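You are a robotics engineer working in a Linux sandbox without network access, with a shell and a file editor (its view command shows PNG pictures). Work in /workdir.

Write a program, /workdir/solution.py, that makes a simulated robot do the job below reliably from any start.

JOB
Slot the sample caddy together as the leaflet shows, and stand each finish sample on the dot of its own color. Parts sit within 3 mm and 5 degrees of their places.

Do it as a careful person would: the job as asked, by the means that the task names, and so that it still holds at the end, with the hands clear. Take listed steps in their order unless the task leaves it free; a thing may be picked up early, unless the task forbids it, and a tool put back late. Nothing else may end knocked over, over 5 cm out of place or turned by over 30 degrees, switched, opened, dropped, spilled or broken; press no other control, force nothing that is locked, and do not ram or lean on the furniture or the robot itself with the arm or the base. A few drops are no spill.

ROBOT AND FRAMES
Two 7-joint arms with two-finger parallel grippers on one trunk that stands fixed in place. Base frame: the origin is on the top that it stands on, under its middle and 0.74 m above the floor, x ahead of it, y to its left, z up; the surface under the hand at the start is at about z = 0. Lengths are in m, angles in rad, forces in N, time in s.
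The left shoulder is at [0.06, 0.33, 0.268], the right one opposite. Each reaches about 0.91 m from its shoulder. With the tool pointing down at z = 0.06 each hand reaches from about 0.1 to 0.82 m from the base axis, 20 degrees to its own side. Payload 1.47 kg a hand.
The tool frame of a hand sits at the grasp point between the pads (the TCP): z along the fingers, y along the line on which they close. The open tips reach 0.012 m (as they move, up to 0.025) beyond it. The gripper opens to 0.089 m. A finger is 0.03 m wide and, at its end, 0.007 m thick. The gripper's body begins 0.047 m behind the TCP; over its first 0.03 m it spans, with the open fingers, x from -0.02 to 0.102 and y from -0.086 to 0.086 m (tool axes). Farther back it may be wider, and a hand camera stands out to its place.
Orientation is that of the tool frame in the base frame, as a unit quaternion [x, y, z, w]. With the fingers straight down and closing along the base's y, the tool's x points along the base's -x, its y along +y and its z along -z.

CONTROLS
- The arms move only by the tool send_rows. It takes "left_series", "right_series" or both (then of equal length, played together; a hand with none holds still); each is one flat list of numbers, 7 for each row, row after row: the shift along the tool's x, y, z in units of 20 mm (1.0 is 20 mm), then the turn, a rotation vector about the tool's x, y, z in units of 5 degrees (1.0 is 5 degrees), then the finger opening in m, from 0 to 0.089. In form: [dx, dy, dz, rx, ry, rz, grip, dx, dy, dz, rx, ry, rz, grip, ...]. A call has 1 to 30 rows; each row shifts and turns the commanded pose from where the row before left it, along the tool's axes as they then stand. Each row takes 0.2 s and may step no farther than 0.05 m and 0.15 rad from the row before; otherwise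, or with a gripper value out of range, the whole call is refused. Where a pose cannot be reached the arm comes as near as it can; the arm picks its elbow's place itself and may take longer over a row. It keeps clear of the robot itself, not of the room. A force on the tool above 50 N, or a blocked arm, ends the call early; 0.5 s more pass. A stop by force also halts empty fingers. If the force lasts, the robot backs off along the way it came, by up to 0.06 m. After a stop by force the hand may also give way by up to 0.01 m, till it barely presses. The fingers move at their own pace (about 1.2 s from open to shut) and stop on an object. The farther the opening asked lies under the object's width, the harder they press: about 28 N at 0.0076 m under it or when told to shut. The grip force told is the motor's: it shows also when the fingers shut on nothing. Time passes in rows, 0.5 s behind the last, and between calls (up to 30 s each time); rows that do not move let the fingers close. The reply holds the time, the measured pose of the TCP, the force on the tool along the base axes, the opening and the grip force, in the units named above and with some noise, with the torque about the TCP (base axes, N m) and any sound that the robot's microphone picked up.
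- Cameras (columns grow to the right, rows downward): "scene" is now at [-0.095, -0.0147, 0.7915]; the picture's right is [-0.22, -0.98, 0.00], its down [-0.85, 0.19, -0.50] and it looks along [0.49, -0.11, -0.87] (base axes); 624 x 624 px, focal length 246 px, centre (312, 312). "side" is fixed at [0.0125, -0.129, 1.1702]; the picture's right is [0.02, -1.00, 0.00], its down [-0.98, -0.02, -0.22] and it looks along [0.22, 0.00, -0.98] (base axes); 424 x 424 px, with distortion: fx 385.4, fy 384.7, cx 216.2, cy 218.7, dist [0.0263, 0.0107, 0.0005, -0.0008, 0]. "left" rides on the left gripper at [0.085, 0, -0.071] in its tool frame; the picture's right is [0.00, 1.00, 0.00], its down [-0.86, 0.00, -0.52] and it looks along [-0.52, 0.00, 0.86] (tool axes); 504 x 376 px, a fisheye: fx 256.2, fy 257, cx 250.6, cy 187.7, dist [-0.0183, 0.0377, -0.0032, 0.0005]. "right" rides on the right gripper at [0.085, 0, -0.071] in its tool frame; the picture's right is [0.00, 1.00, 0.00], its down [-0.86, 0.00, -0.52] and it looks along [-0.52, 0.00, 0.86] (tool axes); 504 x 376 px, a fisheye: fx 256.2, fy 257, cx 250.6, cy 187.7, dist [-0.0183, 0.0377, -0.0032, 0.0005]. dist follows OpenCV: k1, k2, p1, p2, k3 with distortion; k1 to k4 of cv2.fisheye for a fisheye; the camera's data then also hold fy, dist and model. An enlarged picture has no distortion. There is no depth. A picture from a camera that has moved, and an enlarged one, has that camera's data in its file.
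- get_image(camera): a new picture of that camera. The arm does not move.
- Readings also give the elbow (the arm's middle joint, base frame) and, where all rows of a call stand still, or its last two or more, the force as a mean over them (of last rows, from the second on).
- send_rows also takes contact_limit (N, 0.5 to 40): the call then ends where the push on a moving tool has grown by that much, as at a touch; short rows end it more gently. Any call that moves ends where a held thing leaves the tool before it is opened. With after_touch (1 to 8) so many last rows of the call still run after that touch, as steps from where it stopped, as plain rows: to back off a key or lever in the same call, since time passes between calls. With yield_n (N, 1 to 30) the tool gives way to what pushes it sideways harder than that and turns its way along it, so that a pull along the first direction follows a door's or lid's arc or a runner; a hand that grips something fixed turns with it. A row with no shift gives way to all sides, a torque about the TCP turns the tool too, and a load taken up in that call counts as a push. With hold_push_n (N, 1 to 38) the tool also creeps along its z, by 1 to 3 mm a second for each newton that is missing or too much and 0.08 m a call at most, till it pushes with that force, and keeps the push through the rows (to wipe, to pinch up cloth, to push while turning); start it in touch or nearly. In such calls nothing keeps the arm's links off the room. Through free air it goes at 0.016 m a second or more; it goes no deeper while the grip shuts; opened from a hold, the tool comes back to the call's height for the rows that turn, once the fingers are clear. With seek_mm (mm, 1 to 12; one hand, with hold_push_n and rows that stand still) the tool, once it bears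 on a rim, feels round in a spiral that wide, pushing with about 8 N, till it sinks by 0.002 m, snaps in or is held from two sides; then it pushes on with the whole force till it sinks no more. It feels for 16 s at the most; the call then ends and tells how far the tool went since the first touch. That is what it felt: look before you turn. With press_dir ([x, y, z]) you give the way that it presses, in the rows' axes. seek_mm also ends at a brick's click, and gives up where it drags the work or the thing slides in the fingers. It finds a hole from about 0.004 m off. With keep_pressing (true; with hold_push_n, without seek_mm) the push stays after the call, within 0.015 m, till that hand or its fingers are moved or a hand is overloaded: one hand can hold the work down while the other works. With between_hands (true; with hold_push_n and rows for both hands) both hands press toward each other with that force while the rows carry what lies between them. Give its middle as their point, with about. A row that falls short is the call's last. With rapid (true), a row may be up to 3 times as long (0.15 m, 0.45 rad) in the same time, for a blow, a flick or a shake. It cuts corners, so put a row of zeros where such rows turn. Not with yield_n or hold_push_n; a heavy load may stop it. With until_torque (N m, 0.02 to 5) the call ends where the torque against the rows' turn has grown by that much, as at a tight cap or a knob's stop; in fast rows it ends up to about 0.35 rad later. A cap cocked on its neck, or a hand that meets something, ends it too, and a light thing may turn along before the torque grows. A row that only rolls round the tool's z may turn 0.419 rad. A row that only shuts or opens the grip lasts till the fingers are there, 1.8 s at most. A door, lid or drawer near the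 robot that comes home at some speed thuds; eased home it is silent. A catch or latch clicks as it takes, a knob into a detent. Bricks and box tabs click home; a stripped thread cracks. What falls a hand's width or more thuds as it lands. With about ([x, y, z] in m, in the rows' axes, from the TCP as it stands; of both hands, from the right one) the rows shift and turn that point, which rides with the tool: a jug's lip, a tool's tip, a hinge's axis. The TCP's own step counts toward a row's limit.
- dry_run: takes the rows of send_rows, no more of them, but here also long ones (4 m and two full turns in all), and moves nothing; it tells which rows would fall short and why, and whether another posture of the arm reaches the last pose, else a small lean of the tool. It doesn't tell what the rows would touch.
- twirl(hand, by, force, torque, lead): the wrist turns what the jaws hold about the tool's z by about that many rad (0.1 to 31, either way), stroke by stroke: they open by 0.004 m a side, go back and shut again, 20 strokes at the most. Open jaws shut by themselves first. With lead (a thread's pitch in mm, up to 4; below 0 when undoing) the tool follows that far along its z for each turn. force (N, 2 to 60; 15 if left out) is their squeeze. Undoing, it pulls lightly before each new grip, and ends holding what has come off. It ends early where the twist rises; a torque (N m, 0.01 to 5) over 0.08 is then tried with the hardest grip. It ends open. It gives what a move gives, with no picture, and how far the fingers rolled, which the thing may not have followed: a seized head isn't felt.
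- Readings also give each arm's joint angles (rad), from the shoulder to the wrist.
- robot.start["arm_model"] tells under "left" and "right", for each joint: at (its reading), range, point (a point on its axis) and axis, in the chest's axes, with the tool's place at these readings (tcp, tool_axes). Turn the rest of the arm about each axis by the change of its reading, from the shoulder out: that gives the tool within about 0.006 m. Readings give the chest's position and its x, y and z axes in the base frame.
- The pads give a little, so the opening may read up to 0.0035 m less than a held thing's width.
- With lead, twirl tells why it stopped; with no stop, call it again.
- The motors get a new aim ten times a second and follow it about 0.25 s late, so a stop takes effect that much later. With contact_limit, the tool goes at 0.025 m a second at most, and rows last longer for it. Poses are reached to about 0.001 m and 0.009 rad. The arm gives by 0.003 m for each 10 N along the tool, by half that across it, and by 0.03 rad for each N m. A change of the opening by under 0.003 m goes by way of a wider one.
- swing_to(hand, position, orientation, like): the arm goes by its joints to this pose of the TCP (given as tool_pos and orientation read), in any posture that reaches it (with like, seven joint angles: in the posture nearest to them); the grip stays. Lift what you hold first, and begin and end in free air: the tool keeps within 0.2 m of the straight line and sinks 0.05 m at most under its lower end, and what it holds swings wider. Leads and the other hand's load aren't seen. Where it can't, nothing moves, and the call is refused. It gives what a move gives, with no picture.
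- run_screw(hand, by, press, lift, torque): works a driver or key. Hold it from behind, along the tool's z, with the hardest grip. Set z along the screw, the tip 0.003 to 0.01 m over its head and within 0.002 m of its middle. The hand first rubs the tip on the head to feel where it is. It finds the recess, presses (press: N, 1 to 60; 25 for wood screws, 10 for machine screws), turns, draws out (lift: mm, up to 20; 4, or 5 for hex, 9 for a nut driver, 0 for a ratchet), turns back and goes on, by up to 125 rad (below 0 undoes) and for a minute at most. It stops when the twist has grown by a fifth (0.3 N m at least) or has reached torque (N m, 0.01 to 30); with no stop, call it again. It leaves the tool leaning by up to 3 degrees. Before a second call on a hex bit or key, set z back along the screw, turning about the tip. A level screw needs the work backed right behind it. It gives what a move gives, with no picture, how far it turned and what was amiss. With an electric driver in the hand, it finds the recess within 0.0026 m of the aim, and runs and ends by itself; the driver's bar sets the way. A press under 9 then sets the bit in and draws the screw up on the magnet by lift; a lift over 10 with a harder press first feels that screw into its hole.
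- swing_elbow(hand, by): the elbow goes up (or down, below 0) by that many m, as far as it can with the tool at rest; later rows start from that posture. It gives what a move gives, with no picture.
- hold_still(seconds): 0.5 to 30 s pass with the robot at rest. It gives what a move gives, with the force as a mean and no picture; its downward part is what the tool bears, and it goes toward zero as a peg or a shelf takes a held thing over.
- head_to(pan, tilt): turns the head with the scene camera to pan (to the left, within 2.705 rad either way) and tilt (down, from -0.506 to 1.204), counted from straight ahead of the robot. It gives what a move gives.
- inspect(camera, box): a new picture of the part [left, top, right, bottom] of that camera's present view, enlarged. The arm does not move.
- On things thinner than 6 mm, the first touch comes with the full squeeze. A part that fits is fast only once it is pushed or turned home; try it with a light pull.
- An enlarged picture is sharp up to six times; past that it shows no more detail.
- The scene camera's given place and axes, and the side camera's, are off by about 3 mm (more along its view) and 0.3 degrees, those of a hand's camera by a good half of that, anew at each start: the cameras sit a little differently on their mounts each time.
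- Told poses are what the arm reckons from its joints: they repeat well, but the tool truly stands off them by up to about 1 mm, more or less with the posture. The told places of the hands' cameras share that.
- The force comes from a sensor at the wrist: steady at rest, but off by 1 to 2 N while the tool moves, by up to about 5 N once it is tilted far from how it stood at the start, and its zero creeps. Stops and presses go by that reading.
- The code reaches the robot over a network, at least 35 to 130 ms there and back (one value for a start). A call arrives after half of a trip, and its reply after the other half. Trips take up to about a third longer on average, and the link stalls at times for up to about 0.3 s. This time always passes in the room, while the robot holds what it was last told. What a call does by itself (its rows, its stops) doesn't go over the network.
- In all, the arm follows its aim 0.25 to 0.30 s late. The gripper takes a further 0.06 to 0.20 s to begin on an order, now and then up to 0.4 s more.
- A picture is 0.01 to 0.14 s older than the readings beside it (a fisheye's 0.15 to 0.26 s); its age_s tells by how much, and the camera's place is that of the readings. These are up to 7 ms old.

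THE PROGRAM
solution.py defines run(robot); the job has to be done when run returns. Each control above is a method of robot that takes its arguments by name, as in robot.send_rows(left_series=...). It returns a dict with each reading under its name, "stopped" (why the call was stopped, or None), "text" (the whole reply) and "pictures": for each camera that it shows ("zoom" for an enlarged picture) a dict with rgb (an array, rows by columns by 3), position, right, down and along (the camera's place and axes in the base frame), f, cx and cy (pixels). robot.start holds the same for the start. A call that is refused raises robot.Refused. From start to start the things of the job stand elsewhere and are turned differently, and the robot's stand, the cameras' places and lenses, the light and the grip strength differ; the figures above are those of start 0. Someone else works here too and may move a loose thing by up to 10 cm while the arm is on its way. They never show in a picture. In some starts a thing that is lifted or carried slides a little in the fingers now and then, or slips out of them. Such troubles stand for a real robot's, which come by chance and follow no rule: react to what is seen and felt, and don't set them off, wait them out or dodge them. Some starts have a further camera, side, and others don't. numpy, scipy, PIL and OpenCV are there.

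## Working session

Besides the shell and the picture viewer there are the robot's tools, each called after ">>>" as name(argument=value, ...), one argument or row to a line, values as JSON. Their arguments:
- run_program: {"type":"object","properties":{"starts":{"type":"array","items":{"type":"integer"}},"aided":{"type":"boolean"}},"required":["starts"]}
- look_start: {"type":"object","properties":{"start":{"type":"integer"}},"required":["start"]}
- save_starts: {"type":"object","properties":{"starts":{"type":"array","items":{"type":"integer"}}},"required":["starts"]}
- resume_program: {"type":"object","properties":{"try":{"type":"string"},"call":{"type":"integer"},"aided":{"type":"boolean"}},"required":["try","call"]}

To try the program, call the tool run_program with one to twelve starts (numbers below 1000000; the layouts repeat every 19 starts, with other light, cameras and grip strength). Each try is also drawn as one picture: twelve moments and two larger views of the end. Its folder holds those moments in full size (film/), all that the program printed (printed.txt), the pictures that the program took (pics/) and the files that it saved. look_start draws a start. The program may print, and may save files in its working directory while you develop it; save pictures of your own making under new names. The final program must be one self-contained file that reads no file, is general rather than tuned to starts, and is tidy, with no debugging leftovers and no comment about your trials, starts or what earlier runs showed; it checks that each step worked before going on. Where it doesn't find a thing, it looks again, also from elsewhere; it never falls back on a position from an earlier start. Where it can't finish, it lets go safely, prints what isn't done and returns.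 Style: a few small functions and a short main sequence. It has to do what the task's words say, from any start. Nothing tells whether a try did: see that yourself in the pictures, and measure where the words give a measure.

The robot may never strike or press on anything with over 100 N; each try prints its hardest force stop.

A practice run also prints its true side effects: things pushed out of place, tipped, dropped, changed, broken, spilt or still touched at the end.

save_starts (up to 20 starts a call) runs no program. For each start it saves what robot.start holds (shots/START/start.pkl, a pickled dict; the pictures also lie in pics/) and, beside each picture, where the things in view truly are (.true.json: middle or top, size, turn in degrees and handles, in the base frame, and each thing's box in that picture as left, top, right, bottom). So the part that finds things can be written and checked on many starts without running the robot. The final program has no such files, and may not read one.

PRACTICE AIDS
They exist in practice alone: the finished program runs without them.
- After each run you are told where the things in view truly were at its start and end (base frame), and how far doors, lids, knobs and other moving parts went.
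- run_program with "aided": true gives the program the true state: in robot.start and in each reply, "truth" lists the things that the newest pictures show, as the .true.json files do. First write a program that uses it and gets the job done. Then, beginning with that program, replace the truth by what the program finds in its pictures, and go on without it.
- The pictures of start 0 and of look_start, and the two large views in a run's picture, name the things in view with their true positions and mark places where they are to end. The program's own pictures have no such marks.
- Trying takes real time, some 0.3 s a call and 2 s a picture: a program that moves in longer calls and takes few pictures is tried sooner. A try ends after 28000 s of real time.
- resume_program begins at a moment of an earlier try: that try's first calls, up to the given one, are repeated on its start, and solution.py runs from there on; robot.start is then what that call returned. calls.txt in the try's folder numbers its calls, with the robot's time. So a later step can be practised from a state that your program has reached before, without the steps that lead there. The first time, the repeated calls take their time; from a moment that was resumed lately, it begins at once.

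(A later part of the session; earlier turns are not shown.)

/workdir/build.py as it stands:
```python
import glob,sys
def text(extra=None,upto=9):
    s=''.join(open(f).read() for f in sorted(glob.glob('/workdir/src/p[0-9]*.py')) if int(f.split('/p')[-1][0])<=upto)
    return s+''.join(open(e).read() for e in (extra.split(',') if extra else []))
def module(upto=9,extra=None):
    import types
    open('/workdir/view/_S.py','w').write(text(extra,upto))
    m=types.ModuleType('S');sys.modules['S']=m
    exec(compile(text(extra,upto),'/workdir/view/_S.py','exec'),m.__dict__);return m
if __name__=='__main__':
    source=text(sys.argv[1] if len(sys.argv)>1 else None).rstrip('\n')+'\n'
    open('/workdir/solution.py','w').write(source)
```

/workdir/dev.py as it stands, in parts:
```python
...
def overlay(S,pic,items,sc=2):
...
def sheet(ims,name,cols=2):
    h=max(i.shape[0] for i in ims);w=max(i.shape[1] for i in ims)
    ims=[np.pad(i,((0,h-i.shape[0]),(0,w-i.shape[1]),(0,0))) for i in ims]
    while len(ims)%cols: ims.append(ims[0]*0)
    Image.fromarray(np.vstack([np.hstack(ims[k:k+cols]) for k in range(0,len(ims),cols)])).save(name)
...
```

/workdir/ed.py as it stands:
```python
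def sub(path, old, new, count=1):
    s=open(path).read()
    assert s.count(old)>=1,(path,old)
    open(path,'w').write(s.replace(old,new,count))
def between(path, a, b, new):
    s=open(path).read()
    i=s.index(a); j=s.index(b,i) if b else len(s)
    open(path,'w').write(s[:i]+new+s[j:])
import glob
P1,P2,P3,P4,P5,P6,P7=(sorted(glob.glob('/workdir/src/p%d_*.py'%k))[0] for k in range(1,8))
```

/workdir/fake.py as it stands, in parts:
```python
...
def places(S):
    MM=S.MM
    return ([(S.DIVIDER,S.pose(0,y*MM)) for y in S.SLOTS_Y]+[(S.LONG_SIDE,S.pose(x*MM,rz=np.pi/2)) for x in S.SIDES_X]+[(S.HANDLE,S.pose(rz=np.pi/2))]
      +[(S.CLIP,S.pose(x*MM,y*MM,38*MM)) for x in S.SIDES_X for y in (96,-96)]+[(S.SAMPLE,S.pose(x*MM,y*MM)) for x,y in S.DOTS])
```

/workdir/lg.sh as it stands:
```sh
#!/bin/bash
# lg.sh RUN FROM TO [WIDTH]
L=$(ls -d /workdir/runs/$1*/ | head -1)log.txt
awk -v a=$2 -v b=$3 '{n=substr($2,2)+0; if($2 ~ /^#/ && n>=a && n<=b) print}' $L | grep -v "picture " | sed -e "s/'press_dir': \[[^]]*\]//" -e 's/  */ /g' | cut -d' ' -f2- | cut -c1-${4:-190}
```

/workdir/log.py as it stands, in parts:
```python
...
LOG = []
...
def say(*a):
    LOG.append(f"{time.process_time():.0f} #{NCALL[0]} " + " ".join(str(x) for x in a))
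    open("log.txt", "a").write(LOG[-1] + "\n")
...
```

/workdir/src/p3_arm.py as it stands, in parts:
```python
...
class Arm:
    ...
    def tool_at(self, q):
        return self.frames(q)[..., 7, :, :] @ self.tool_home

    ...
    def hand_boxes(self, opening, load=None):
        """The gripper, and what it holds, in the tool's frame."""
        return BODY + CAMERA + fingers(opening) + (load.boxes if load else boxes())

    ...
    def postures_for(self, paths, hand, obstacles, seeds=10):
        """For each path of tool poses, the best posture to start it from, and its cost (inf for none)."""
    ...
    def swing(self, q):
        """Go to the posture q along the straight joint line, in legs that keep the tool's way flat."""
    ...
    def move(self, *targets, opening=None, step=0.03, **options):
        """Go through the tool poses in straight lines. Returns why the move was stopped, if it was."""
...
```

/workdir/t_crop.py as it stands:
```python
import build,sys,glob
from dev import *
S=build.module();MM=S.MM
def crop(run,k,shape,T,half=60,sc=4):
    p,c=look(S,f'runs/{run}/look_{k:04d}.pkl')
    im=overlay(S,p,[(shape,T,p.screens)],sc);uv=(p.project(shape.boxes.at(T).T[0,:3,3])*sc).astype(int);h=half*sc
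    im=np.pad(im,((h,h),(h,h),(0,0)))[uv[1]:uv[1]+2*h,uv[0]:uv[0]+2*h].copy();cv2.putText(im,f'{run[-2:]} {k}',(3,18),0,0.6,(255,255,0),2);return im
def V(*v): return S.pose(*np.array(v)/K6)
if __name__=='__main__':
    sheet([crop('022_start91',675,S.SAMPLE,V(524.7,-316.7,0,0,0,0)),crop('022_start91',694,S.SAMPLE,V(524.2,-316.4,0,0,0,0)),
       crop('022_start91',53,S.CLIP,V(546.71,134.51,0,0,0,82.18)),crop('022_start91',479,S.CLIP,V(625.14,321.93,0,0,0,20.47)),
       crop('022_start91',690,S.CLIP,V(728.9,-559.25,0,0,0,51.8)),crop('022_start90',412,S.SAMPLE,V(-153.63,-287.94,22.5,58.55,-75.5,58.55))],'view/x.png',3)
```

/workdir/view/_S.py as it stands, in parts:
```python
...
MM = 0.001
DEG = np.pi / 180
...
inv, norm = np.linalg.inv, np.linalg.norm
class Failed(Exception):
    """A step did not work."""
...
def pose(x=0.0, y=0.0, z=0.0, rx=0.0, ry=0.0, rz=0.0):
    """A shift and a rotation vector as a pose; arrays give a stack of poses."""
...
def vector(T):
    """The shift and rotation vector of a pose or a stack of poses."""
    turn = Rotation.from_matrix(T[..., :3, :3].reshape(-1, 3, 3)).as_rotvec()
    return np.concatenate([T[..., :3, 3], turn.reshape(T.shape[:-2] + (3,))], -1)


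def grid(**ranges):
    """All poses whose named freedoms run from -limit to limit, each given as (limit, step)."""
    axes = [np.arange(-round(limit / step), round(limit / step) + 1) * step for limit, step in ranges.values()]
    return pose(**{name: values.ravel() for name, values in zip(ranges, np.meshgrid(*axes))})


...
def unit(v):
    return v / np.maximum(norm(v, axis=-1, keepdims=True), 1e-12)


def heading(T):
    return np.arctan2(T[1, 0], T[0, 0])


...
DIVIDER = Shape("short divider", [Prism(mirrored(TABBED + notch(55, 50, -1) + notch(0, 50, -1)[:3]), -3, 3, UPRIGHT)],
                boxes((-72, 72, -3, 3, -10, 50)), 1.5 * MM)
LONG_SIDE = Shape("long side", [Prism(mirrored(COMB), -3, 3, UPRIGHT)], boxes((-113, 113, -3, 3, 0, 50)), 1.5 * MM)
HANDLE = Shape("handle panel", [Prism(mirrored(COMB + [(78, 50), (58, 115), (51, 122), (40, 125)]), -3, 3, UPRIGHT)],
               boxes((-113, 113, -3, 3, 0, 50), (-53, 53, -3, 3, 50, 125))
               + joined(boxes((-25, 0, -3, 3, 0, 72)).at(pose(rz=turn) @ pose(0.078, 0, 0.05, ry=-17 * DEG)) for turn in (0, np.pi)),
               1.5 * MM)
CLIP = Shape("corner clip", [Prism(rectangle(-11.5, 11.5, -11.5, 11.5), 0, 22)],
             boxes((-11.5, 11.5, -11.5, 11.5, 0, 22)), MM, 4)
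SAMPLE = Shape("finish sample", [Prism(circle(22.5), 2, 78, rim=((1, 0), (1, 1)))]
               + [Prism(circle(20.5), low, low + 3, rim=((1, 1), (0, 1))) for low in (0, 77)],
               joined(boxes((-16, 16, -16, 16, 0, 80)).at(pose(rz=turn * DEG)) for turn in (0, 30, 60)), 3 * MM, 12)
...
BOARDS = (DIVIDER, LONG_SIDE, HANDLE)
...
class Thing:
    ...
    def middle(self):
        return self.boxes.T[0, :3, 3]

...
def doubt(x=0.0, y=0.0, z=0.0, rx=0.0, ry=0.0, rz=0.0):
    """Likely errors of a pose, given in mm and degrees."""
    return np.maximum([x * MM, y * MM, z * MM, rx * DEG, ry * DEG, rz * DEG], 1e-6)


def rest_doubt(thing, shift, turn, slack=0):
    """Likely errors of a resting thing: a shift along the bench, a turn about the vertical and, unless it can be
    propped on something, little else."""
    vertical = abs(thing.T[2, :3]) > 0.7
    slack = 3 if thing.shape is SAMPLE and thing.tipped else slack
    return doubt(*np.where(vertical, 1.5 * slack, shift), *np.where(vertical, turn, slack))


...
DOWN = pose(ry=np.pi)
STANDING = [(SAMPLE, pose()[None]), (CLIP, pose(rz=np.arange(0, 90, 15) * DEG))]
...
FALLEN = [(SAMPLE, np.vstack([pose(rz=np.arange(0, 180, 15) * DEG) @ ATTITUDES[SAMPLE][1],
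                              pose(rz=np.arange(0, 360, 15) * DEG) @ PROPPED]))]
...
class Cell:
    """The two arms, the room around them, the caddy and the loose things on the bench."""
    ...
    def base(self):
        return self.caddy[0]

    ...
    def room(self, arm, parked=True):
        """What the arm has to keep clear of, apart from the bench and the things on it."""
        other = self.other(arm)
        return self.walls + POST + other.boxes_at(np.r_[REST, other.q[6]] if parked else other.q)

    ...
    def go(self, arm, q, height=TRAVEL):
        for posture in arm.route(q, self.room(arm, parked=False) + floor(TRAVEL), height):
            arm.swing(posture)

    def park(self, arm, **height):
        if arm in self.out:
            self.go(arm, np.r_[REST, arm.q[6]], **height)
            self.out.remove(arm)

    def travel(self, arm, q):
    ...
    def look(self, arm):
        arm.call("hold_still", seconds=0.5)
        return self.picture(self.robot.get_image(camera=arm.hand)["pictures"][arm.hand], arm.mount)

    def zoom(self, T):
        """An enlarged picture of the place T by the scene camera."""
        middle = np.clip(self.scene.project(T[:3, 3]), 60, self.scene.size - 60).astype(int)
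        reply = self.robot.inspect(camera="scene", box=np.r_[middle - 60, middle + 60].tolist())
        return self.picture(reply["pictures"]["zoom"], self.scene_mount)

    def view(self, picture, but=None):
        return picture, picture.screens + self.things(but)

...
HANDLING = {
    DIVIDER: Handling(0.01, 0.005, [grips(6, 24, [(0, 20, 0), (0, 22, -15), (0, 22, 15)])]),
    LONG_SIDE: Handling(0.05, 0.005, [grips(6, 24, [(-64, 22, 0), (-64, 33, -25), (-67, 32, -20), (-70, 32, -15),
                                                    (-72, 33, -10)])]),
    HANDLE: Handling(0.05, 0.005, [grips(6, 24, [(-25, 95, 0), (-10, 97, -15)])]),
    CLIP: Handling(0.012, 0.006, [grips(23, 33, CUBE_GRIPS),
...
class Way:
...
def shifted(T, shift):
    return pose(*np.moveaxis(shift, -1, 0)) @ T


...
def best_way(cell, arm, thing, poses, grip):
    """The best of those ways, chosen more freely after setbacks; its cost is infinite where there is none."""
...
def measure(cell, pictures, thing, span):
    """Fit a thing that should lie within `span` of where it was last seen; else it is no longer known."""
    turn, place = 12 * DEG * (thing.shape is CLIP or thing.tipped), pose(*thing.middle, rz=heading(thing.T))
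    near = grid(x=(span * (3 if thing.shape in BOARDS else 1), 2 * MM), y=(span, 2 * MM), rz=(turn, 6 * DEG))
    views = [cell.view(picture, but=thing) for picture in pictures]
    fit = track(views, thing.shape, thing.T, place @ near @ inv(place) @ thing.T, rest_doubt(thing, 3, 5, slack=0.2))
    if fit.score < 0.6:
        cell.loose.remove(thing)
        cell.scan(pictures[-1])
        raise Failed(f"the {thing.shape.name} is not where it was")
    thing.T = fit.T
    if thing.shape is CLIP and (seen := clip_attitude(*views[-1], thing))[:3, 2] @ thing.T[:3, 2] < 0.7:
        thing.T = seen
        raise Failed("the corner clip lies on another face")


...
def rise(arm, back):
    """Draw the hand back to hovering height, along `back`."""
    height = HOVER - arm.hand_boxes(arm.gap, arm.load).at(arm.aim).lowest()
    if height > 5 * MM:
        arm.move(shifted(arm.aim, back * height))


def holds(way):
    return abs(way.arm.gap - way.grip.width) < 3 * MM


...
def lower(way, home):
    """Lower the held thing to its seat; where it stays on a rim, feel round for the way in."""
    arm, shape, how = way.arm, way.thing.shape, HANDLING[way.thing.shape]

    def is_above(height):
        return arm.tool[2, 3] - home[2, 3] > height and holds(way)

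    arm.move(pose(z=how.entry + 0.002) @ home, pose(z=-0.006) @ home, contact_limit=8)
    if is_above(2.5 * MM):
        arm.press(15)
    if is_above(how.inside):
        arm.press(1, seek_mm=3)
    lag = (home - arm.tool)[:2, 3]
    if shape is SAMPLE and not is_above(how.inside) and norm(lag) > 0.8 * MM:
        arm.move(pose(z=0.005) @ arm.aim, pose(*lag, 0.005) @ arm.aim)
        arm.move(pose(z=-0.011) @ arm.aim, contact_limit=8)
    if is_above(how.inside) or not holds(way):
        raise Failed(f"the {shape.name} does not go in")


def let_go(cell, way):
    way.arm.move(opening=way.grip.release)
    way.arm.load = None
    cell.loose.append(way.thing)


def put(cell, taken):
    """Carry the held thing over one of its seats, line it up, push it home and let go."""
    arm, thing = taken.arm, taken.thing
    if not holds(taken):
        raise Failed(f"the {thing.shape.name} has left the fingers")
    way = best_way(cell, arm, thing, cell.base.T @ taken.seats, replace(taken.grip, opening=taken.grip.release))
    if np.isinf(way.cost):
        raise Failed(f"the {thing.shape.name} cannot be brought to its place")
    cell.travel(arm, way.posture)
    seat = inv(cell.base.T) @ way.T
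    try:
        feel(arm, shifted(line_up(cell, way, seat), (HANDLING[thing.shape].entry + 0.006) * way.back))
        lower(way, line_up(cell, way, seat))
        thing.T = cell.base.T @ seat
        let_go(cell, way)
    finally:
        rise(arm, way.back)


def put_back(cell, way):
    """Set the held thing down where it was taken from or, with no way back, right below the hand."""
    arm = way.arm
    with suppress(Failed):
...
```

```bash
cd /workdir && python3 - <<'E'
import glob,re
tot=0;starts=0
for f in sorted(glob.glob('runs/0*/log.txt')):
    L=open(f).read().split('\n');run=f.split('/')[1]
    takes=0;ev=[];last=None;held=False;prev=None;n=0
    for l in L:
        m=re.match(r'\d+ #(\d+) (.*)',l)
        if not m: continue
        k,t=int(m[1]),m[2].strip()
        if t.startswith('plan '): what=' '.join(t.split()[1:3])
        g=re.match(r'(send_rows|swing_to) (\w+) ([\d.]+) \[(.*?)\].* gap ([\d.]+) ([\d.]+)',t)
        if g:
            clock,gap,force=float(g[3]),float(g[5]),float(g[6])
            if not held and gap>0.003 and force>10: held=True;t0=clock;takes+=1;n=0;hand=g[2]
            elif held and g[2]==hand:
                n+=1
                if gap<0.002 and force>5: ev.append(f'{what} #{k} move {n} {g[1]} t={prev-t0:.1f}..{clock-t0:.1f} z={g[4].split()[2]}');held=False
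                elif force<5: held=False
            prev=clock
    if takes>10 or ev: starts+=1;tot+=takes
    if ev: print(run,takes,ev)
print(starts,tot)
E
```

```text
018_start57 5 ['long side #156 move 1 send_rows t=0.0..1.9 z=204.6']
021_start75 12 ['finish sample #353 move 1 send_rows t=0.0..2.7 z=255.9']
021_start76 15 ['finish sample #409 move 2 swing_to t=1.9..4.7 z=262.6']
021_start77 20 ['corner clip #452 move 2 swing_to t=1.7..4.1 z=209.6', 'finish sample #639 move 1 send_rows t=0.0..2.2 z=257.3']
021_start83 19 ['corner clip #320 move 4 send_rows t=11.1..16.4 z=123.4', 'corner clip #557 move 66 send_rows t=282.7..290.2 z=47.7']
022_start85 25 ['long side #155 move 1 send_rows t=0.0..1.9 z=217.8']
024_start93 20 ['handle panel #232 move 1 send_rows t=0.0..1.9 z=273.1', 'finish sample #467 move 1 send_rows t=0.0..2.1 z=253.']
024_start94 1 ['short divider #58 move 3 send_rows t=4.8..9.3 z=164.']
024_start96 18 ['long side #181 move 1 send_rows t=0.0..2.1 z=217.5']
024_start99 22 ['finish sample #364 move 1 send_rows t=0.0..2.3 z=257.5', 'finish sample #389 move 5 send_rows t=16.8..21.3 z=141.6', 'finish sample #491 move 1 send_rows t=0.0..2.5 z=256.8']
49 850
```

```bash
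cd /workdir && python3 - <<'E'
from ed import *
sub(P6,'''    """Carry the held thing over one of its seats, line it up, push it home and let go."""''',
'''    """Carry the held thing over one of its seats, line it up, push it home and let go.

    A thing that slips out above its seat is first looked for in that seat, like one that was put there."""''')
sub(P6,'''        lower(way, line_up(cell, way, seat))
        thing.T = cell.base.T @ seat
        let_go(cell, way)
    finally:
        rise(arm, way.back)
''','''        lower(way, line_up(cell, way, seat))
    except Failed:
        if holds(way):
            rise(arm, way.back)
            raise
        cell.rests = STANDING + FALLEN
    thing.T = cell.base.T @ seat
    let_go(cell, way)
    rise(arm, way.back)
''')
sub(P6,'''    if is_above(how.inside) or not holds(way):''','''    if is_above(how.inside) or not holds(way):''')
E
cat > slip.py <<'E'

# ---- development: let things slip on purpose on the way down to their seats
SLIP_RNG = np.random.default_rng()
SLIPS = {LONG_SIDE: 0.6, HANDLE: 0.7, SAMPLE: 0.7}
GUARD, SHOW = 2600, 3
_line_up2 = line_up
def line_up(c, w, seat):
    home = _line_up2(c, w, seat)
    arm, shape = w.arm, w.thing.shape
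    key = len(c.caddy)
    if getattr(c, "chosen", (None,))[0] != key:
        c.chosen = [key, SLIP_RNG.random() < SLIPS.get(shape, 0) and SLIP_RNG.uniform(0.02, 0.14)]
    height, entry = c.chosen[1], HANDLING[shape].entry + 0.006
    low = arm.aim[2, 3] - home[2, 3] < entry + 0.01
    if height and (height > entry or low):
        c.chosen[1] = 0
        top = arm.aim[2, 3] - home[2, 3]
        if low: arm.move(pose(z=entry - 0.004) @ home, pose(z=height) @ home, contact_limit=8)
        else:
            end = shifted(home, entry * w.back)
            arm.move(arm.aim @ pose(*vector(inv(arm.aim) @ end) * (top - height) / (top - entry)))
        arm.move(opening=w.grip.width + 0.004)
        arm.move(arm.aim, pose(z=0.03) @ arm.aim)
        arm.move(opening=0)
        say("DROPPED", shape.name, "from", round(height * 1e3))
        raise Failed("forced slip")
    return home
_fill2 = fill
def fill(c, places):
    try: _fill2(c, places)
    except Failed as e:
        say("GAVE UP FAILED", e)
        if places[0].shape is not SAMPLE: raise
_survey = Cell.survey
E
sed -i '$d' slip.py; python3 build.py log.py,slip.py
```

```text
(no output)
```

>>> run_program(
  starts=[104,105,106,107],
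)

```text
start 104: the program ran to its end; ended at 618 s after 339 calls; force stops 0; side effects: none; picture: runs/025_start104/film.png
truly, at the start (base frame, m): short divider middle [0.422, 0.348, 0.036], turned -6.0 degrees; short divider middle [0.426, 0.387, 0.036], turned -6.0 degrees; short divider middle [0.43, 0.427, 0.036], turned -6.0 degrees; short divider middle [0.434, 0.467, 0.036], turned -6.0 degrees; long side middle [0.383, -0.025, 0.031], turned -6.0 degrees; long side middle [0.378, -0.07, 0.031], turned -6.0 degrees; handle panel middle [0.373, -0.115, 0.069], turned -6.0 degrees; corner clip middle [0.201, 0.085, 0.011], turned 86.0 degrees; corner clip middle [0.153, -0.216, 0.011], turned 110.0 degrees; corner clip middle [0.232, 0.005, 0.011], turned 26.0 degrees; corner clip middle [0.187, -0.101, 0.011], turned -83.0 degrees; white finish sample middle [0.546, -0.108, 0.04], turned 50.0 degrees; yellow finish sample middle [0.284, 0.413, 0.04], turned 143.0 degrees; red finish sample middle [0.549, 0.137, 0.04], turned 144.0 degrees; grey finish sample middle [0.37, 0.66, 0.04], turned 63.0 degrees; brown finish sample middle [0.575, 0.395, 0.04], turned 116.0 degrees
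truly, at the end (base frame, m): short divider middle [0.413, 0.259, 0.04], turned -6.0 degrees; short divider middle [0.406, 0.195, 0.04], turned -6.0 degrees; short divider middle [0.4, 0.132, 0.04], turned -6.0 degrees; short divider middle [0.393, 0.068, 0.04], turned -6.0 degrees; long side middle [0.457, 0.158, 0.045], turned 84.0 degrees; long side middle [0.348, 0.169, 0.045], turned 84.0 degrees; handle panel middle [0.359, -0.12, 0.068], turned -6.0 degrees; corner clip middle [0.201, 0.085, 0.011], turned 86.0 degrees; corner clip middle [0.153, -0.216, 0.011], turned 110.0 degrees; corner clip middle [0.232, 0.005, 0.011], turned 26.0 degrees; corner clip middle [0.187, -0.101, 0.011], turned -83.0 degrees; white finish sample middle [0.546, -0.108, 0.04], turned 50.0 degrees; yellow finish sample middle [0.284, 0.413, 0.04], turned 143.0 degrees; red finish sample middle [0.549, 0.137, 0.04], turned 144.0 degrees; brown finish sample middle [0.575, 0.395, 0.04], turned 116.0 degrees; black finish sample middle [0.549, 0.639, 0.04], turned -110.0 degrees
Stopped: not all parts are found. Not placed: handle panel, corner clip, corner clip, corner clip, corner clip, finish sample, finish sample, finish sample, finish sample, finish sample, finish sample.
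calls
[337]
cpu
132
32 #205 put FAILED the handle panel has left the fingers
32 #205 put FAILED the handle panel has left the fingers
32 #205 put FAILED the handle panel has left the fingers

start 105: the program ran to its end; ended at 783 s after 487 calls; force stops 0; side effects: none; picture: runs/025_start105/film.png
truly, at the start (base frame, m): short divider middle [0.372, 0.198, 0.036], turned -6.0 degrees; short divider middle [0.376, 0.237, 0.036], turned -6.0 degrees; short divider middle [0.38, 0.277, 0.036], turned -6.0 degrees; short divider middle [0.384, 0.317, 0.036], turned -6.0 degrees; long side middle [0.333, -0.175, 0.031], turned -6.0 degrees; long side middle [0.328, -0.22, 0.031], turned -6.0 degrees; handle panel middle [0.323, -0.265, 0.069], turned -6.0 degrees; corner clip middle [0.226, -0.319, 0.011], turned 148.0 degrees; corner clip middle [0.202, -0.431, 0.011], turned -141.0 degrees; corner clip middle [0.286, -0.329, 0.011], turned -64.0 degrees; corner clip middle [0.174, -0.253, 0.011], turned 176.0 degrees; white finish sample middle [0.512, -0.338, 0.04], turned -163.0 degrees; yellow finish sample middle [0.147, 0.096, 0.04], turned 104.0 degrees; red finish sample middle [0.491, -0.084, 0.04], turned -93.0 degrees; grey finish sample middle [0.338, 0.446, 0.04], turned -127.0 degrees; brown finish sample middle [0.496, 0.021, 0.04], turned -65.0 degrees
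truly, at the end (base frame, m): short divider middle [0.343, -0.082, 0.04], turned -6.0 degrees; short divider middle [0.35, -0.018, 0.04], turned -6.0 degrees; short divider middle [0.357, 0.046, 0.04], turned -6.0 degrees; short divider middle [0.364, 0.109, 0.04], turned -6.0 degrees; long side middle [0.408, 0.008, 0.045], turned 84.0 degrees; long side middle [0.299, 0.02, 0.045], turned 84.0 degrees; handle panel middle [0.353, 0.014, 0.083], turned 84.0 degrees; corner clip middle [0.399, -0.088, 0.069], turned 174.0 degrees; corner clip middle [0.309, 0.115, 0.069], turned -96.0 degrees; corner clip middle [0.288, -0.075, 0.069], turned -6.0 degrees; corner clip middle [0.419, 0.103, 0.069], turned -96.0 degrees; white finish sample middle [0.334, 0.08, 0.06], turned -106.0 degrees; yellow finish sample middle [0.326, 0.016, 0.06], turned 83.0 degrees; red finish sample middle [0.32, -0.047, 0.06], turned -36.0 degrees; grey finish sample middle [0.387, 0.075, 0.06], turned 105.0 degrees; brown finish sample middle [0.38, 0.01, 0.06], turned -78.0 degrees
calls
[487]
cpu
108
62 #284 take FAILED the corner clip is not where it was

start 106: the program ran to its end; ended at 827 s after 503 calls; force stops 0; side effects: none; picture: runs/025_start106/film.png
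truly, at the start (base frame, m): short divider middle [0.422, 0.348, 0.036], turned -6.0 degrees; short divider middle [0.426, 0.387, 0.036], turned -6.0 degrees; short divider middle [0.43, 0.427, 0.036], turned -6.0 degrees; short divider middle [0.434, 0.467, 0.036], turned -6.0 degrees; long side middle [0.383, -0.025, 0.031], turned -6.0 degrees; long side middle [0.378, -0.07, 0.031], turned -6.0 degrees; handle panel middle [0.373, -0.115, 0.069], turned -6.0 degrees; corner clip middle [0.172, 0.031, 0.011], turned 97.0 degrees; corner clip middle [0.318, -0.252, 0.011], turned -47.0 degrees; corner clip middle [0.204, -0.275, 0.011], turned -116.0 degrees; corner clip middle [0.12, 0.028, 0.011], turned 78.0 degrees; white finish sample middle [0.419, -0.203, 0.04], turned -70.0 degrees; yellow finish sample middle [0.261, 0.288, 0.04], turned -83.0 degrees; red finish sample middle [0.548, 0.332, 0.04], turned -80.0 degrees; grey finish sample middle [0.304, 0.661, 0.04], turned 81.0 degrees; brown finish sample middle [0.552, 0.172, 0.04], turned 97.0 degrees
truly, at the end (base frame, m): short divider middle [0.385, 0.066, 0.04], turned -7.0 degrees; short divider middle [0.393, 0.129, 0.04], turned -7.0 degrees; short divider middle [0.401, 0.193, 0.04], turned -7.0 degrees; short divider middle [0.409, 0.256, 0.04], turned -7.0 degrees; long side middle [0.452, 0.154, 0.045], turned 83.0 degrees; long side middle [0.342, 0.168, 0.045], turned -97.0 degrees; handle panel middle [0.397, 0.161, 0.083], turned 83.0 degrees; corner clip middle [0.464, 0.25, 0.069], turned -97.0 degrees; corner clip middle [0.44, 0.059, 0.069], turned -7.0 degrees; corner clip middle [0.355, 0.263, 0.069], turned -97.0 degrees; corner clip middle [0.331, 0.072, 0.069], turned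 173.0 degrees; white finish sample middle [0.377, 0.229, 0.06], turned -107.0 degrees; yellow finish sample middle [0.37, 0.165, 0.06], turned -44.0 degrees; red finish sample middle [0.361, 0.101, 0.06], turned 142.0 degrees; grey finish sample middle [0.433, 0.222, 0.06], turned 37.0 degrees; brown finish sample middle [0.425, 0.158, 0.06], turned -122.0 degrees
calls
[503]
cpu
104
55 #257 take FAILED the fingers did not close on the corner clip
59 #261 take FAILED the corner clip is not where it was

start 107: the program ran to its end; ended at 812 s after 484 calls; force stops 0; side effects: none; picture: runs/025_start107/film.png
truly, at the start (base frame, m): short divider middle [0.372, 0.198, 0.036], turned -6.0 degrees; short divider middle [0.376, 0.237, 0.036], turned -6.0 degrees; short divider middle [0.38, 0.277, 0.036], turned -6.0 degrees; short divider middle [0.384, 0.317, 0.036], turned -6.0 degrees; long side middle [0.333, -0.175, 0.031], turned -6.0 degrees; long side middle [0.328, -0.22, 0.031], turned -6.0 degrees; handle panel middle [0.323, -0.265, 0.069], turned -6.0 degrees; corner clip middle [0.061, -0.219, 0.011], turned 23.0 degrees; corner clip middle [0.26, -0.446, 0.011], turned 177.0 degrees; corner clip middle [0.172, -0.089, 0.011], turned -27.0 degrees; corner clip middle [0.073, -0.166, 0.011], turned -159.0 degrees; white finish sample middle [0.306, -0.39, 0.04], turned 96.0 degrees; yellow finish sample middle [0.467, 0.376, 0.04], turned -146.0 degrees; red finish sample middle [0.495, -0.052, 0.04], turned 59.0 degrees; grey finish sample middle [0.164, 0.306, 0.04], turned 17.0 degrees; brown finish sample middle [0.554, 0.25, 0.04], turned 76.0 degrees
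truly, at the end (base frame, m): short divider middle [0.343, -0.082, 0.04], turned -6.0 degrees; short divider middle [0.349, -0.018, 0.04], turned -6.0 degrees; short divider middle [0.355, 0.045, 0.04], turned -6.0 degrees; short divider middle [0.362, 0.109, 0.04], turned -6.0 degrees; long side middle [0.407, 0.008, 0.045], turned -96.0 degrees; long side middle [0.298, 0.019, 0.045], turned 84.0 degrees; handle panel middle [0.352, 0.014, 0.083], turned 84.0 degrees; corner clip middle [0.307, 0.115, 0.069], turned -96.0 degrees; corner clip middle [0.288, -0.076, 0.069], turned -96.0 degrees; corner clip middle [0.417, 0.103, 0.069], turned -6.0 degrees; corner clip middle [0.398, -0.088, 0.069], turned -96.0 degrees; white finish sample middle [0.333, 0.082, 0.06], turned 156.0 degrees; yellow finish sample middle [0.323, 0.018, 0.06], turned 173.0 degrees; red finish sample middle [0.318, -0.046, 0.06], turned 19.0 degrees; grey finish sample middle [0.386, 0.075, 0.06], turned 44.0 degrees; brown finish sample middle [0.379, 0.011, 0.06], turned -50.0 degrees
calls
[484]
cpu
103
```

```bash
cd /workdir; for r in 104 105 106 107; do echo == $r; grep -E "DROPPED|is_seated no|GAVE" runs/025_start$r/log.txt | cut -c1-90; done; ./lg.sh 025_start104 198 212 200 | grep -v search
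```

```text
== 104
131 #335 GAVE UP FAILED not all parts are found
== 105
35 #197 DROPPED long side from 21
88 #365 DROPPED finish sample from 140
90 #388 DROPPED finish sample from 98
95 #412 DROPPED finish sample from 74
104 #460 DROPPED finish sample from 94
107 #482 DROPPED finish sample from 119
== 106
46 #242 DROPPED handle panel from 114
84 #378 DROPPED finish sample from 77
87 #400 DROPPED finish sample from 74
102 #498 DROPPED finish sample from 97
== 107
36 #220 DROPPED handle panel from 21
85 #403 DROPPED finish sample from 133
90 #427 DROPPED finish sample from 126
#198 refine track handle panel [ 373.32 -116.02 6.17 -0.17 -0.14 -6.14] share 0.96 shown 0.74 close 0.87 moved [ 0.32 0.11 0.17 -0.16 -0.15 0.06]
#199 send_rows left 311.1 [ 348. -114. 290.3] F [0.2, -0.5, 0.5] gap 0.024 0.0 
#200 send_rows left 316.5 [ 348.4 -112.9 171.1] F [0.2, -0.2, 0.2] gap 0.024 0.0 {'contact_limit': 6} 
#202 refine track handle panel [ 373.32 -116.02 6.46 -0.24 -0.21 -6.16] share 0.89 shown 0.83 close 0.83 moved [ 0. 0. 0.29 -0.07 -0.07 -0.01]
#203 send_rows left 320.2 [ 348.2 -112.9 126. ] F [0.2, -0.4, 0.7] gap 0.024 0.0 {'contact_limit': 6} 
#204 send_rows left 321.6 [ 348.2 -112.9 126.2] F [0.2, -0.4, 0.6] gap 0.0058 21.2 
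#205 send_rows left 323.6 [ 347.9 -113.3 277.4] F [0.1, -0.9, 2.2] gap 0.0 17.4 stopped in row 6 (left hand): the held thing left the tool; the commanded pose is now the measured one 
#205 put FAILED the handle panel has left the fingers
#205 put FAILED the handle panel has left the fingers
#205 put FAILED the handle panel has left the fingers
#205 put FAILED the handle panel has left the fingers
#205 plan handle panel at [ 373.24 -115.91 31.46] tipped 0 axis [-0. 0. 1.] arm right grip [-25. 0. 120. 0. 0. 0.] q [ 0.6 -0.27 -0.03 2.14 -0.01 1.27 0.68] cost 7 
#206 swing_to left 326.9 [606.9 139. 779.5] F [-1.7, -1.1, 1.0] gap 0.0 17.8 
#207 swing_to right 329.9 [ 397.4 -118.4 290.8] F [0.4, 0.4, -0.1] gap 0.089 0.0 
#208 send_rows right 331.4 [408.7 -18.5 289.7] F [0.2, 0.2, -0.3] gap 0.024 0.0 
#210 refine track handle panel [ 373.22 -114.98 6.79 -0.39 0.41 173.6 ] share 0.57 shown 0.74 close 0.41 moved [ 0.21 -1.02 0.34 0.03 0.05 -0.24]
#210 locate handle panel [ 360.26 -114.53 6.3 -0.29 0.69 174.02] share 0.62 shown 0.73 close 0.49 moved [13.15 -0.08 -0.1 0.21 -0.01 0.18]
#211 send_rows right 335.4 [ 397.3 -119. 289.8] F [0.0, 0.2, -0.7] gap 0.024 0.0 
#212 send_rows right 340.8 [ 384.5 -115.9 171.1] F [0.1, 0.0, -0.4] gap 0.024 0.1 {'contact_limit': 6} 
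```

```bash
cd /workdir && ./lg.sh 025_start104 212 217 200 | grep -v search; cat > t_y.py <<'E'
from t_crop import *
ims=[]
for k,T in ((210,V(360.26,-114.53,6.3,-0.29,0.69,174.02)),(214,V(360.26,-114.53,6.3,-0.29,0.69,174.02))):
    p,c=look(S,f'runs/025_start104/look_{k:04d}.pkl');ims.append(overlay(S,p,[(S.HANDLE,T,p.screens)],2))
sheet(ims,'view/x.png',1)
E
python3 t_y.py
```

```text
#212 send_rows right 340.8 [ 384.5 -115.9 171.1] F [0.1, 0.0, -0.4] gap 0.024 0.1 {'contact_limit': 6} 
#214 refine track handle panel [ 360.23 -114.57 6.08 -0.29 0.64 174.07] share 0.57 shown 0.83 close 0.45 moved [ 0.03 0.04 -0.22 -0.04 0. 0.05]
#214 locate handle panel [ 360.24 -114.56 6.05 -0.3 0.62 174.07] share 0.56 shown 0.83 close 0.45 moved [ 0.02 0.03 -0.25 -0.05 0.01 0.04]
#215 send_rows right 347.3 [ 384.5 -116.3 195. ] F [-0.1, 0.1, -0.7] gap 0.024 0.0 
#215 take FAILED the handle panel is not where it was
#216 swing_to right 350.7 [ 573. -247. 298.2] F [0.2, 0.5, 0.2] gap 0.024 0.0 
```

View /workdir/view/x.png

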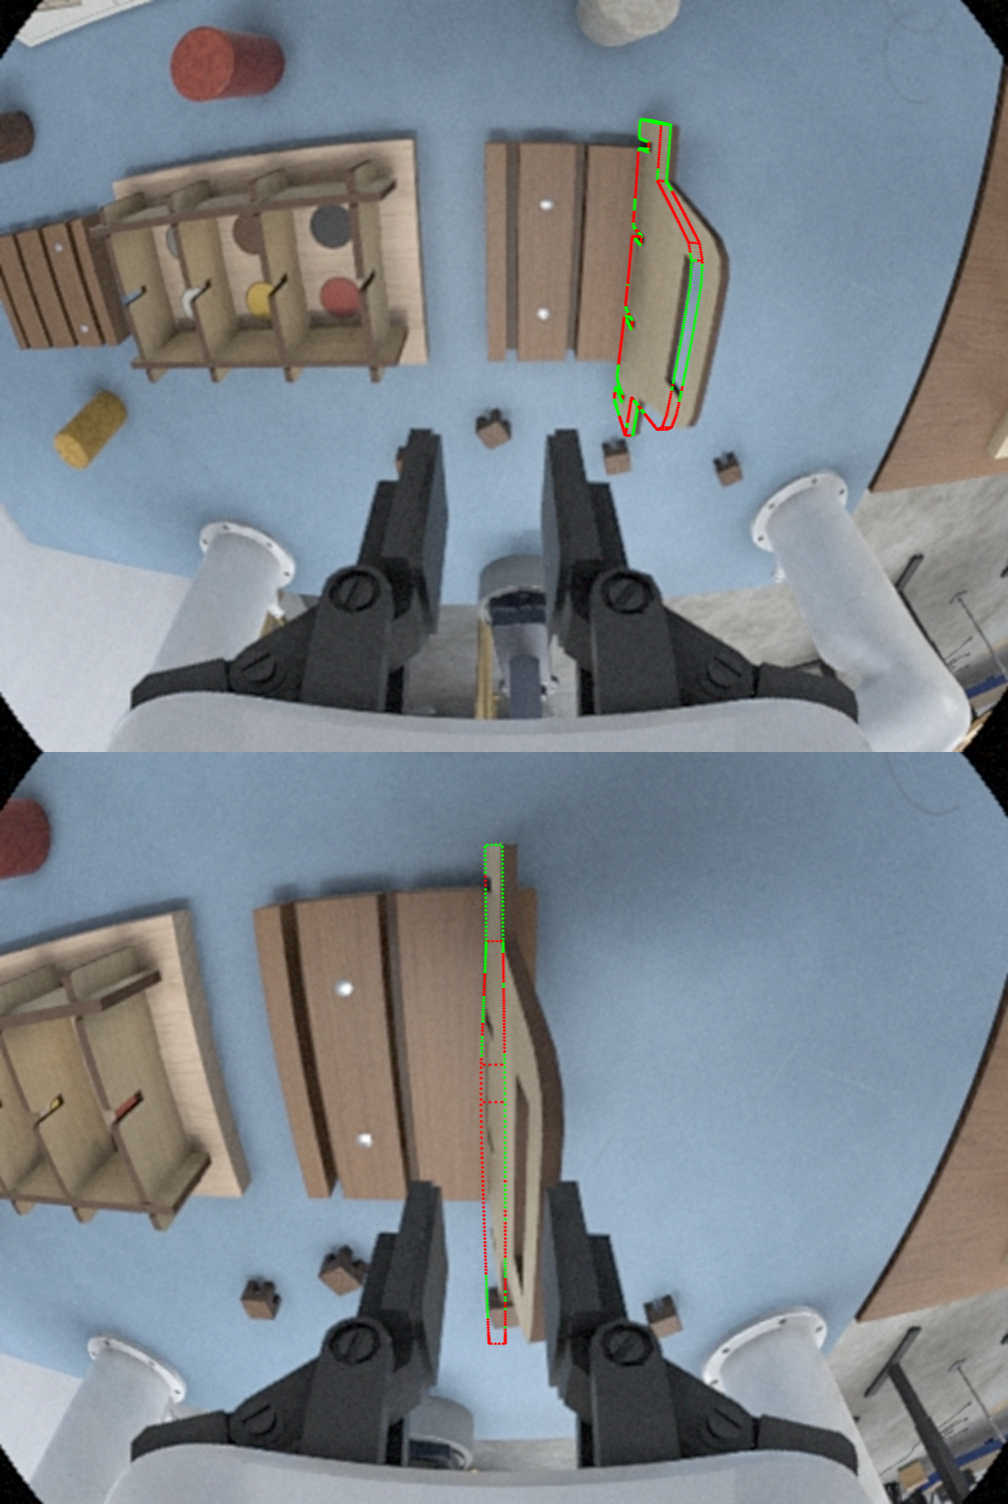

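```bash
cd /workdir && python3 - <<'E'
from ed import *
between(P6,'    turn, place = 12 * DEG','    views = [cell.view(picture, but=thing)','''    place, turn = pose(*thing.middle, rz=heading(thing.T)), 12 * DEG * (thing.shape is CLIP or thing.tipped)
    if thing.shape in BOARDS:
        near, spread = grid(x=(4 * span, 2 * MM), y=(span, 2 * MM), rx=(600 * span * DEG, 2 * DEG)), doubt(3, 3, 0.3, 1, 0.2, 1)
    else:
        near, spread = grid(x=(span, 2 * MM), y=(span, 2 * MM), rz=(turn, 6 * DEG)), rest_doubt(thing, 3, 5, slack=0.2)
''')
sub(P6,'place @ near @ inv(place) @ thing.T, rest_doubt(thing, 3, 5, slack=0.2))','place @ near @ inv(place) @ thing.T, spread)')
E
cat > t_y.py <<'E'
from t_crop import *
import time
def m(run,k1,k2):
    p,c=look(S,f'runs/{run}/look_{k1:04d}.pkl');p2,c2=look(S,f'runs/{run}/look_{k2:04d}.pkl')
    tool=c2.d['tools'][min(c2.d['tools'],key=lambda h:np.linalg.norm(c2.d['tools'][h][:3,3]-p2.eye))]
    t=min([t for t in c.loose if t.shape in S.BOARDS],key=lambda t:np.linalg.norm(t.middle[:2]-tool[:2,3]))
    out=[]
    tr=S.track
    def spy(*a):
        f=tr(*a);out.append(f'{S.vector(f.T)[:3]*1e3} up {np.degrees(f.T[:2,2])} yaw {np.degrees(S.heading(f.T)):.2f} {f.share:.2f}');return f
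    S.track=spy;t0=time.time()
    try: S.measure(c,[p],t,0.01);S.measure(c,[p,p2],t,0.004)
    except S.Failed as e: out.append(str(e))
    S.track=tr
    print(run,k1,t.shape.name,*out,f'{time.time()-t0:.1f}s')
m('025_start104',210,214)
import re
for run in ('024_start93','024_start96','022_start85','024_start100'):
    L=open(f'runs/{run}/log.txt').read()
    ks=sorted({int(k) for k in re.findall(r'#(\d+)\s+refine track (?:short divider|long side|handle panel) \[\s*\S+\s+\S+\s+(?:5|6|15|16)\.',L)})
    for a,b in zip(ks,ks[1:]):
        if b-a==4: m(run,a,b)
E
python3 t_y.py
```

```text
025_start104 210 handle panel [ 360.08 -113.46    6.83] up [-0.61 -7.33] yaw 173.75 0.96 [ 360.02 -113.31    6.81] up [-0.48 -7.43] yaw 173.74 0.90 0.3s
024_start93 72 short divider [371.2  248.07  15.8 ] up [ 0.06 -0.06] yaw 174.01 0.89 [371.26 247.86  15.87] up [0.02 0.14] yaw 173.94 0.92 0.0s
024_start93 97 short divider [375.03 288.3   15.88] up [0.13 0.  ] yaw 174.09 0.81 [375.11 287.97  16.03] up [0.09 0.28] yaw 173.95 0.86 0.4s
024_start93 122 short divider [379.44 327.86  15.81] up [ 0.09 -0.05] yaw 174.05 0.86 [379.51 327.69  15.97] up [0.05 0.04] yaw 173.91 0.89 0.3s
024_start93 147 short divider [383.39 367.48  15.82] up [ 0.1  -0.13] yaw 174.00 0.94 [383.42 367.28  15.96] up [0.12 0.02] yaw 173.91 0.88 0.0s
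024_start93 174 long side [ 332.69 -125.03    5.99] up [-0.14 -0.02] yaw 174.01 0.93 [ 332.62 -125.02    6.  ] up [-0.16 -0.03] yaw 173.97 0.85 0.2s
024_start93 199 long side [ 329.17 -170.29    5.93] up [0.09 0.03] yaw -6.08 0.77 [ 329.22 -170.17    5.86] up [ 0.02 -0.16] yaw -6.02 0.87 0.5s
024_start93 225 handle panel [ 323.58 -214.75    5.91] up [-0.15  0.06] yaw -5.96 0.95 [ 323.6  -214.73    5.92] up [-0.21  0.04] yaw -6.00 0.90 0.1s
024_start93 236 handle panel [ 318.32 -214.09    5.97] up [-0.01 -0.07] yaw 174.49 0.93 [ 318.31 -213.93    5.99] up [ 0.05 -0.17] yaw 174.50 0.95 0.3s
024_start96 69 short divider [372.38  -2.96  15.83] up [ 0.16 -0.08] yaw 173.97 0.92 [372.3   -3.11  15.77] up [0.28 0.15] yaw 174.00 0.82 0.2s
024_start96 95 short divider [376.42  37.1   15.84] up [ 0.07 -0.23] yaw 173.93 0.88 [376.37  37.14  15.78] up [ 0.13 -0.25] yaw 174.01 0.84 0.4s
024_start96 122 short divider [380.62  77.11  15.9 ] up [ 0.11 -0.19] yaw 173.93 0.90 [380.66  76.99  15.99] up [ 0.08 -0.1 ] yaw 173.86 0.89 0.0s
024_start96 147 short divider [384.98 116.48  15.8 ] up [ 0.04 -0.2 ] yaw 173.88 0.92 [384.98 116.44  15.79] up [ 0.04 -0.15] yaw 173.89 0.82 0.2s
024_start96 174 long side [ 333.55 -375.79    6.  ] up [-0.11 -0.03] yaw 173.93 0.92 [ 333.41 -376.12    6.02] up [-0.07  0.42] yaw 173.95 0.94 0.1s
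024_start96 185 long side [ 344.83 -378.11    5.9 ] up [ 0.04 -0.04] yaw -6.21 0.78 [ 344.94 -378.15    5.92] up [-0.07  0.04] yaw -6.12 0.88 0.4s
024_start96 210 long side [ 329.1  -420.78    6.03] up [0.03 0.21] yaw 173.83 0.91 [ 329.22 -420.86    6.02] up [-0.08  0.28] yaw 173.91 0.94 0.1s
024_start96 238 handle panel [ 323.98 -465.14    6.07] up [ 0.03 -0.09] yaw 173.83 0.97 [ 324.   -465.15    6.15] up [ 0.03 -0.08] yaw 173.86 0.97 0.0s
022_start85 46 short divider [434.38 467.23  16.19] up [-0.06 -0.02] yaw 173.93 0.96 [434.42 466.88  16.41] up [-0.06  0.32] yaw 173.82 0.90 0.0s
022_start85 73 short divider [429.97 427.4   16.14] up [-0.02  0.23] yaw 173.90 0.96 [430.03 427.28  16.4 ] up [-0.04  0.23] yaw 173.84 0.85 0.2s
022_start85 98 short divider [426.23 387.44  16.2 ] up [-0.04  0.16] yaw 173.92 0.97 [426.29 387.49  16.44] up [-0.1  -0.02] yaw 173.90 0.90 0.0s
022_start85 123 short divider [421.29 348.17  15.83] up [ 0.06 -0.08] yaw 173.92 0.94 [421.3  348.47  15.97] up [ 0.07 -0.56] yaw 173.94 0.90 0.0s
022_start85 148 long side [382.33 -25.26   6.  ] up [-0.1  -0.04] yaw 174.02 0.97 [382.34 -25.3    6.1 ] up [-0.04  0.07] yaw 173.96 0.89 0.1s
022_start85 160 long side [401.54 -28.07   6.09] up [-0.05 -0.34] yaw 174.00 0.98 [401.46 -28.22   6.08] up [ 0.11 -0.16] yaw 173.95 0.94 0.3s
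022_start85 185 long side [378.34 -70.36   5.9 ] up [0.12 0.24] yaw -6.16 0.81 [378.4  -70.24   5.79] up [0.05 0.04] yaw -6.11 0.86 0.5s
022_start85 211 handle panel [ 372.65 -114.57    6.17] up [ 0.17 -0.06] yaw 173.86 0.97 [ 372.65 -114.49    6.31] up [ 0.22 -0.09] yaw 173.88 0.97 0.1s
024_start100 47 short divider [382.92 317.2   15.82] up [0.13 0.01] yaw 174.04 0.94 [382.92 317.06  15.89] up [0.2  0.12] yaw 173.96 0.87 0.2s
024_start100 72 short divider [378.9  277.46  15.76] up [ 0.11 -0.05] yaw 174.08 0.93 [378.9  277.33  15.8 ] up [0.17 0.05] yaw 174.04 0.89 0.0s
024_start100 99 short divider [374.63 237.5   15.91] up [0.12 0.15] yaw 174.05 0.95 [374.61 237.62  16.  ] up [ 0.21 -0.07] yaw 174.08 0.88 0.2s
024_start100 126 short divider [370.94 197.92  15.84] up [ 0.04 -0.05] yaw 174.00 0.91 [370.92 197.98  15.93] up [ 0.1 -0.2] yaw 173.98 0.89 0.0s
024_start100 151 long side [ 331.93 -175.72    6.03] up [-0.06  0.02] yaw 174.14 0.91 [ 331.85 -175.68    6.07] up [0.06 0.01] yaw 174.05 0.89 0.1s
024_start100 176 long side [ 327.6  -219.85    5.91] up [0.21 0.28] yaw -6.05 0.79 [ 327.6  -219.62    5.68] up [ 0.21 -0.14] yaw -6.02 0.81 0.5s
024_start100 202 handle panel [ 322.4  -264.83    6.05] up [-0.02  0.17] yaw -5.89 0.95 [ 322.33 -264.73    6.02] up [0.06 0.08] yaw -5.97 0.84 0.2s
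```

```bash
cd /workdir && python3 - <<'E'
from ed import *
sub(P6,'rx=(600 * span * DEG, 2 * DEG)','rx=(8 * DEG, 2 * DEG)')
E
cat > bdrop.py <<'E'

# ---- development: let one board slip on the way to its seat and take pictures of where it lands
B_RNG = np.random.default_rng()
B_STEP = int(B_RNG.choice([0, 1, 2, 3, 0, 1, 2, 3, 4, 5, 6]))
B_STOP = True
_put3 = put
def put(c, taken):
    arm, thing = taken.arm, taken.thing
    if len(c.caddy) - 1 != B_STEP or getattr(c, "slipped", False): return _put3(c, taken)
    c.slipped = True
    way = best_way(c, arm, thing, c.base.T @ taken.seats, replace(taken.grip, opening=taken.grip.release))
    if thing.shape is DIVIDER and B_RNG.random() < 0.5:
        c.travel(arm, way.posture)
        home, height = line_up(c, way, inv(c.base.T) @ way.T), B_RNG.uniform(0.02, 0.15)
        arm.move(pose(z=height) @ home)
        arm.move(opening=0.01)
        say("DROPPED", thing.shape.name, "step", B_STEP, "from", round(height * 1e3))
    else:
        share = B_RNG.uniform(0.05, 0.8)
        q = arm.q + (way.posture - arm.q) * share
        arm.swing(q)
        ahead = arm.tool_at(q + (way.posture - q) * 0.05)[:3, 3] - arm.aim[:3, 3]
        arm.move(shifted(arm.aim, unit(ahead * [1, 1, 0]) * 0.1), opening=0.012, step=0.025)
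        say("DROPPED", thing.shape.name, "step", B_STEP, "in swing", round(share, 2))
    arm.move(pose(z=0.26 - arm.aim[2, 3]) @ arm.aim)
    arm.move(opening=0)
    if B_STOP:
        arm.load = None
        arm.move(opening=0.085)
        mid = pose(*(arm.aim[:2, 3]), rz=heading(c.base.T))
        for dx, dy, rz in ((0, 0.08, 0), (0, -0.08, 0), (-0.03, 0, np.pi / 2)):
            T = mid @ pose(dx, dy, 0.23, rz=rz) @ DOWN
            q, cost = arm.postures_for(np.array([T, T @ pose(rz=np.pi)])[:, None], arm.hand_boxes(arm.gap), c.room(arm))
            with suppress(Failed):
                if np.isfinite(cost.min()): c.travel(arm, q[cost.argmin()]); c.look(arm)
        c.park(arm); c.zoom(mid)
        print([l for l in LOG if "DROPPED" in l]); raise SystemExit
    raise Failed("forced slip")
E
python3 build.py log.py,bdrop.py
```

```text
(no output)
```

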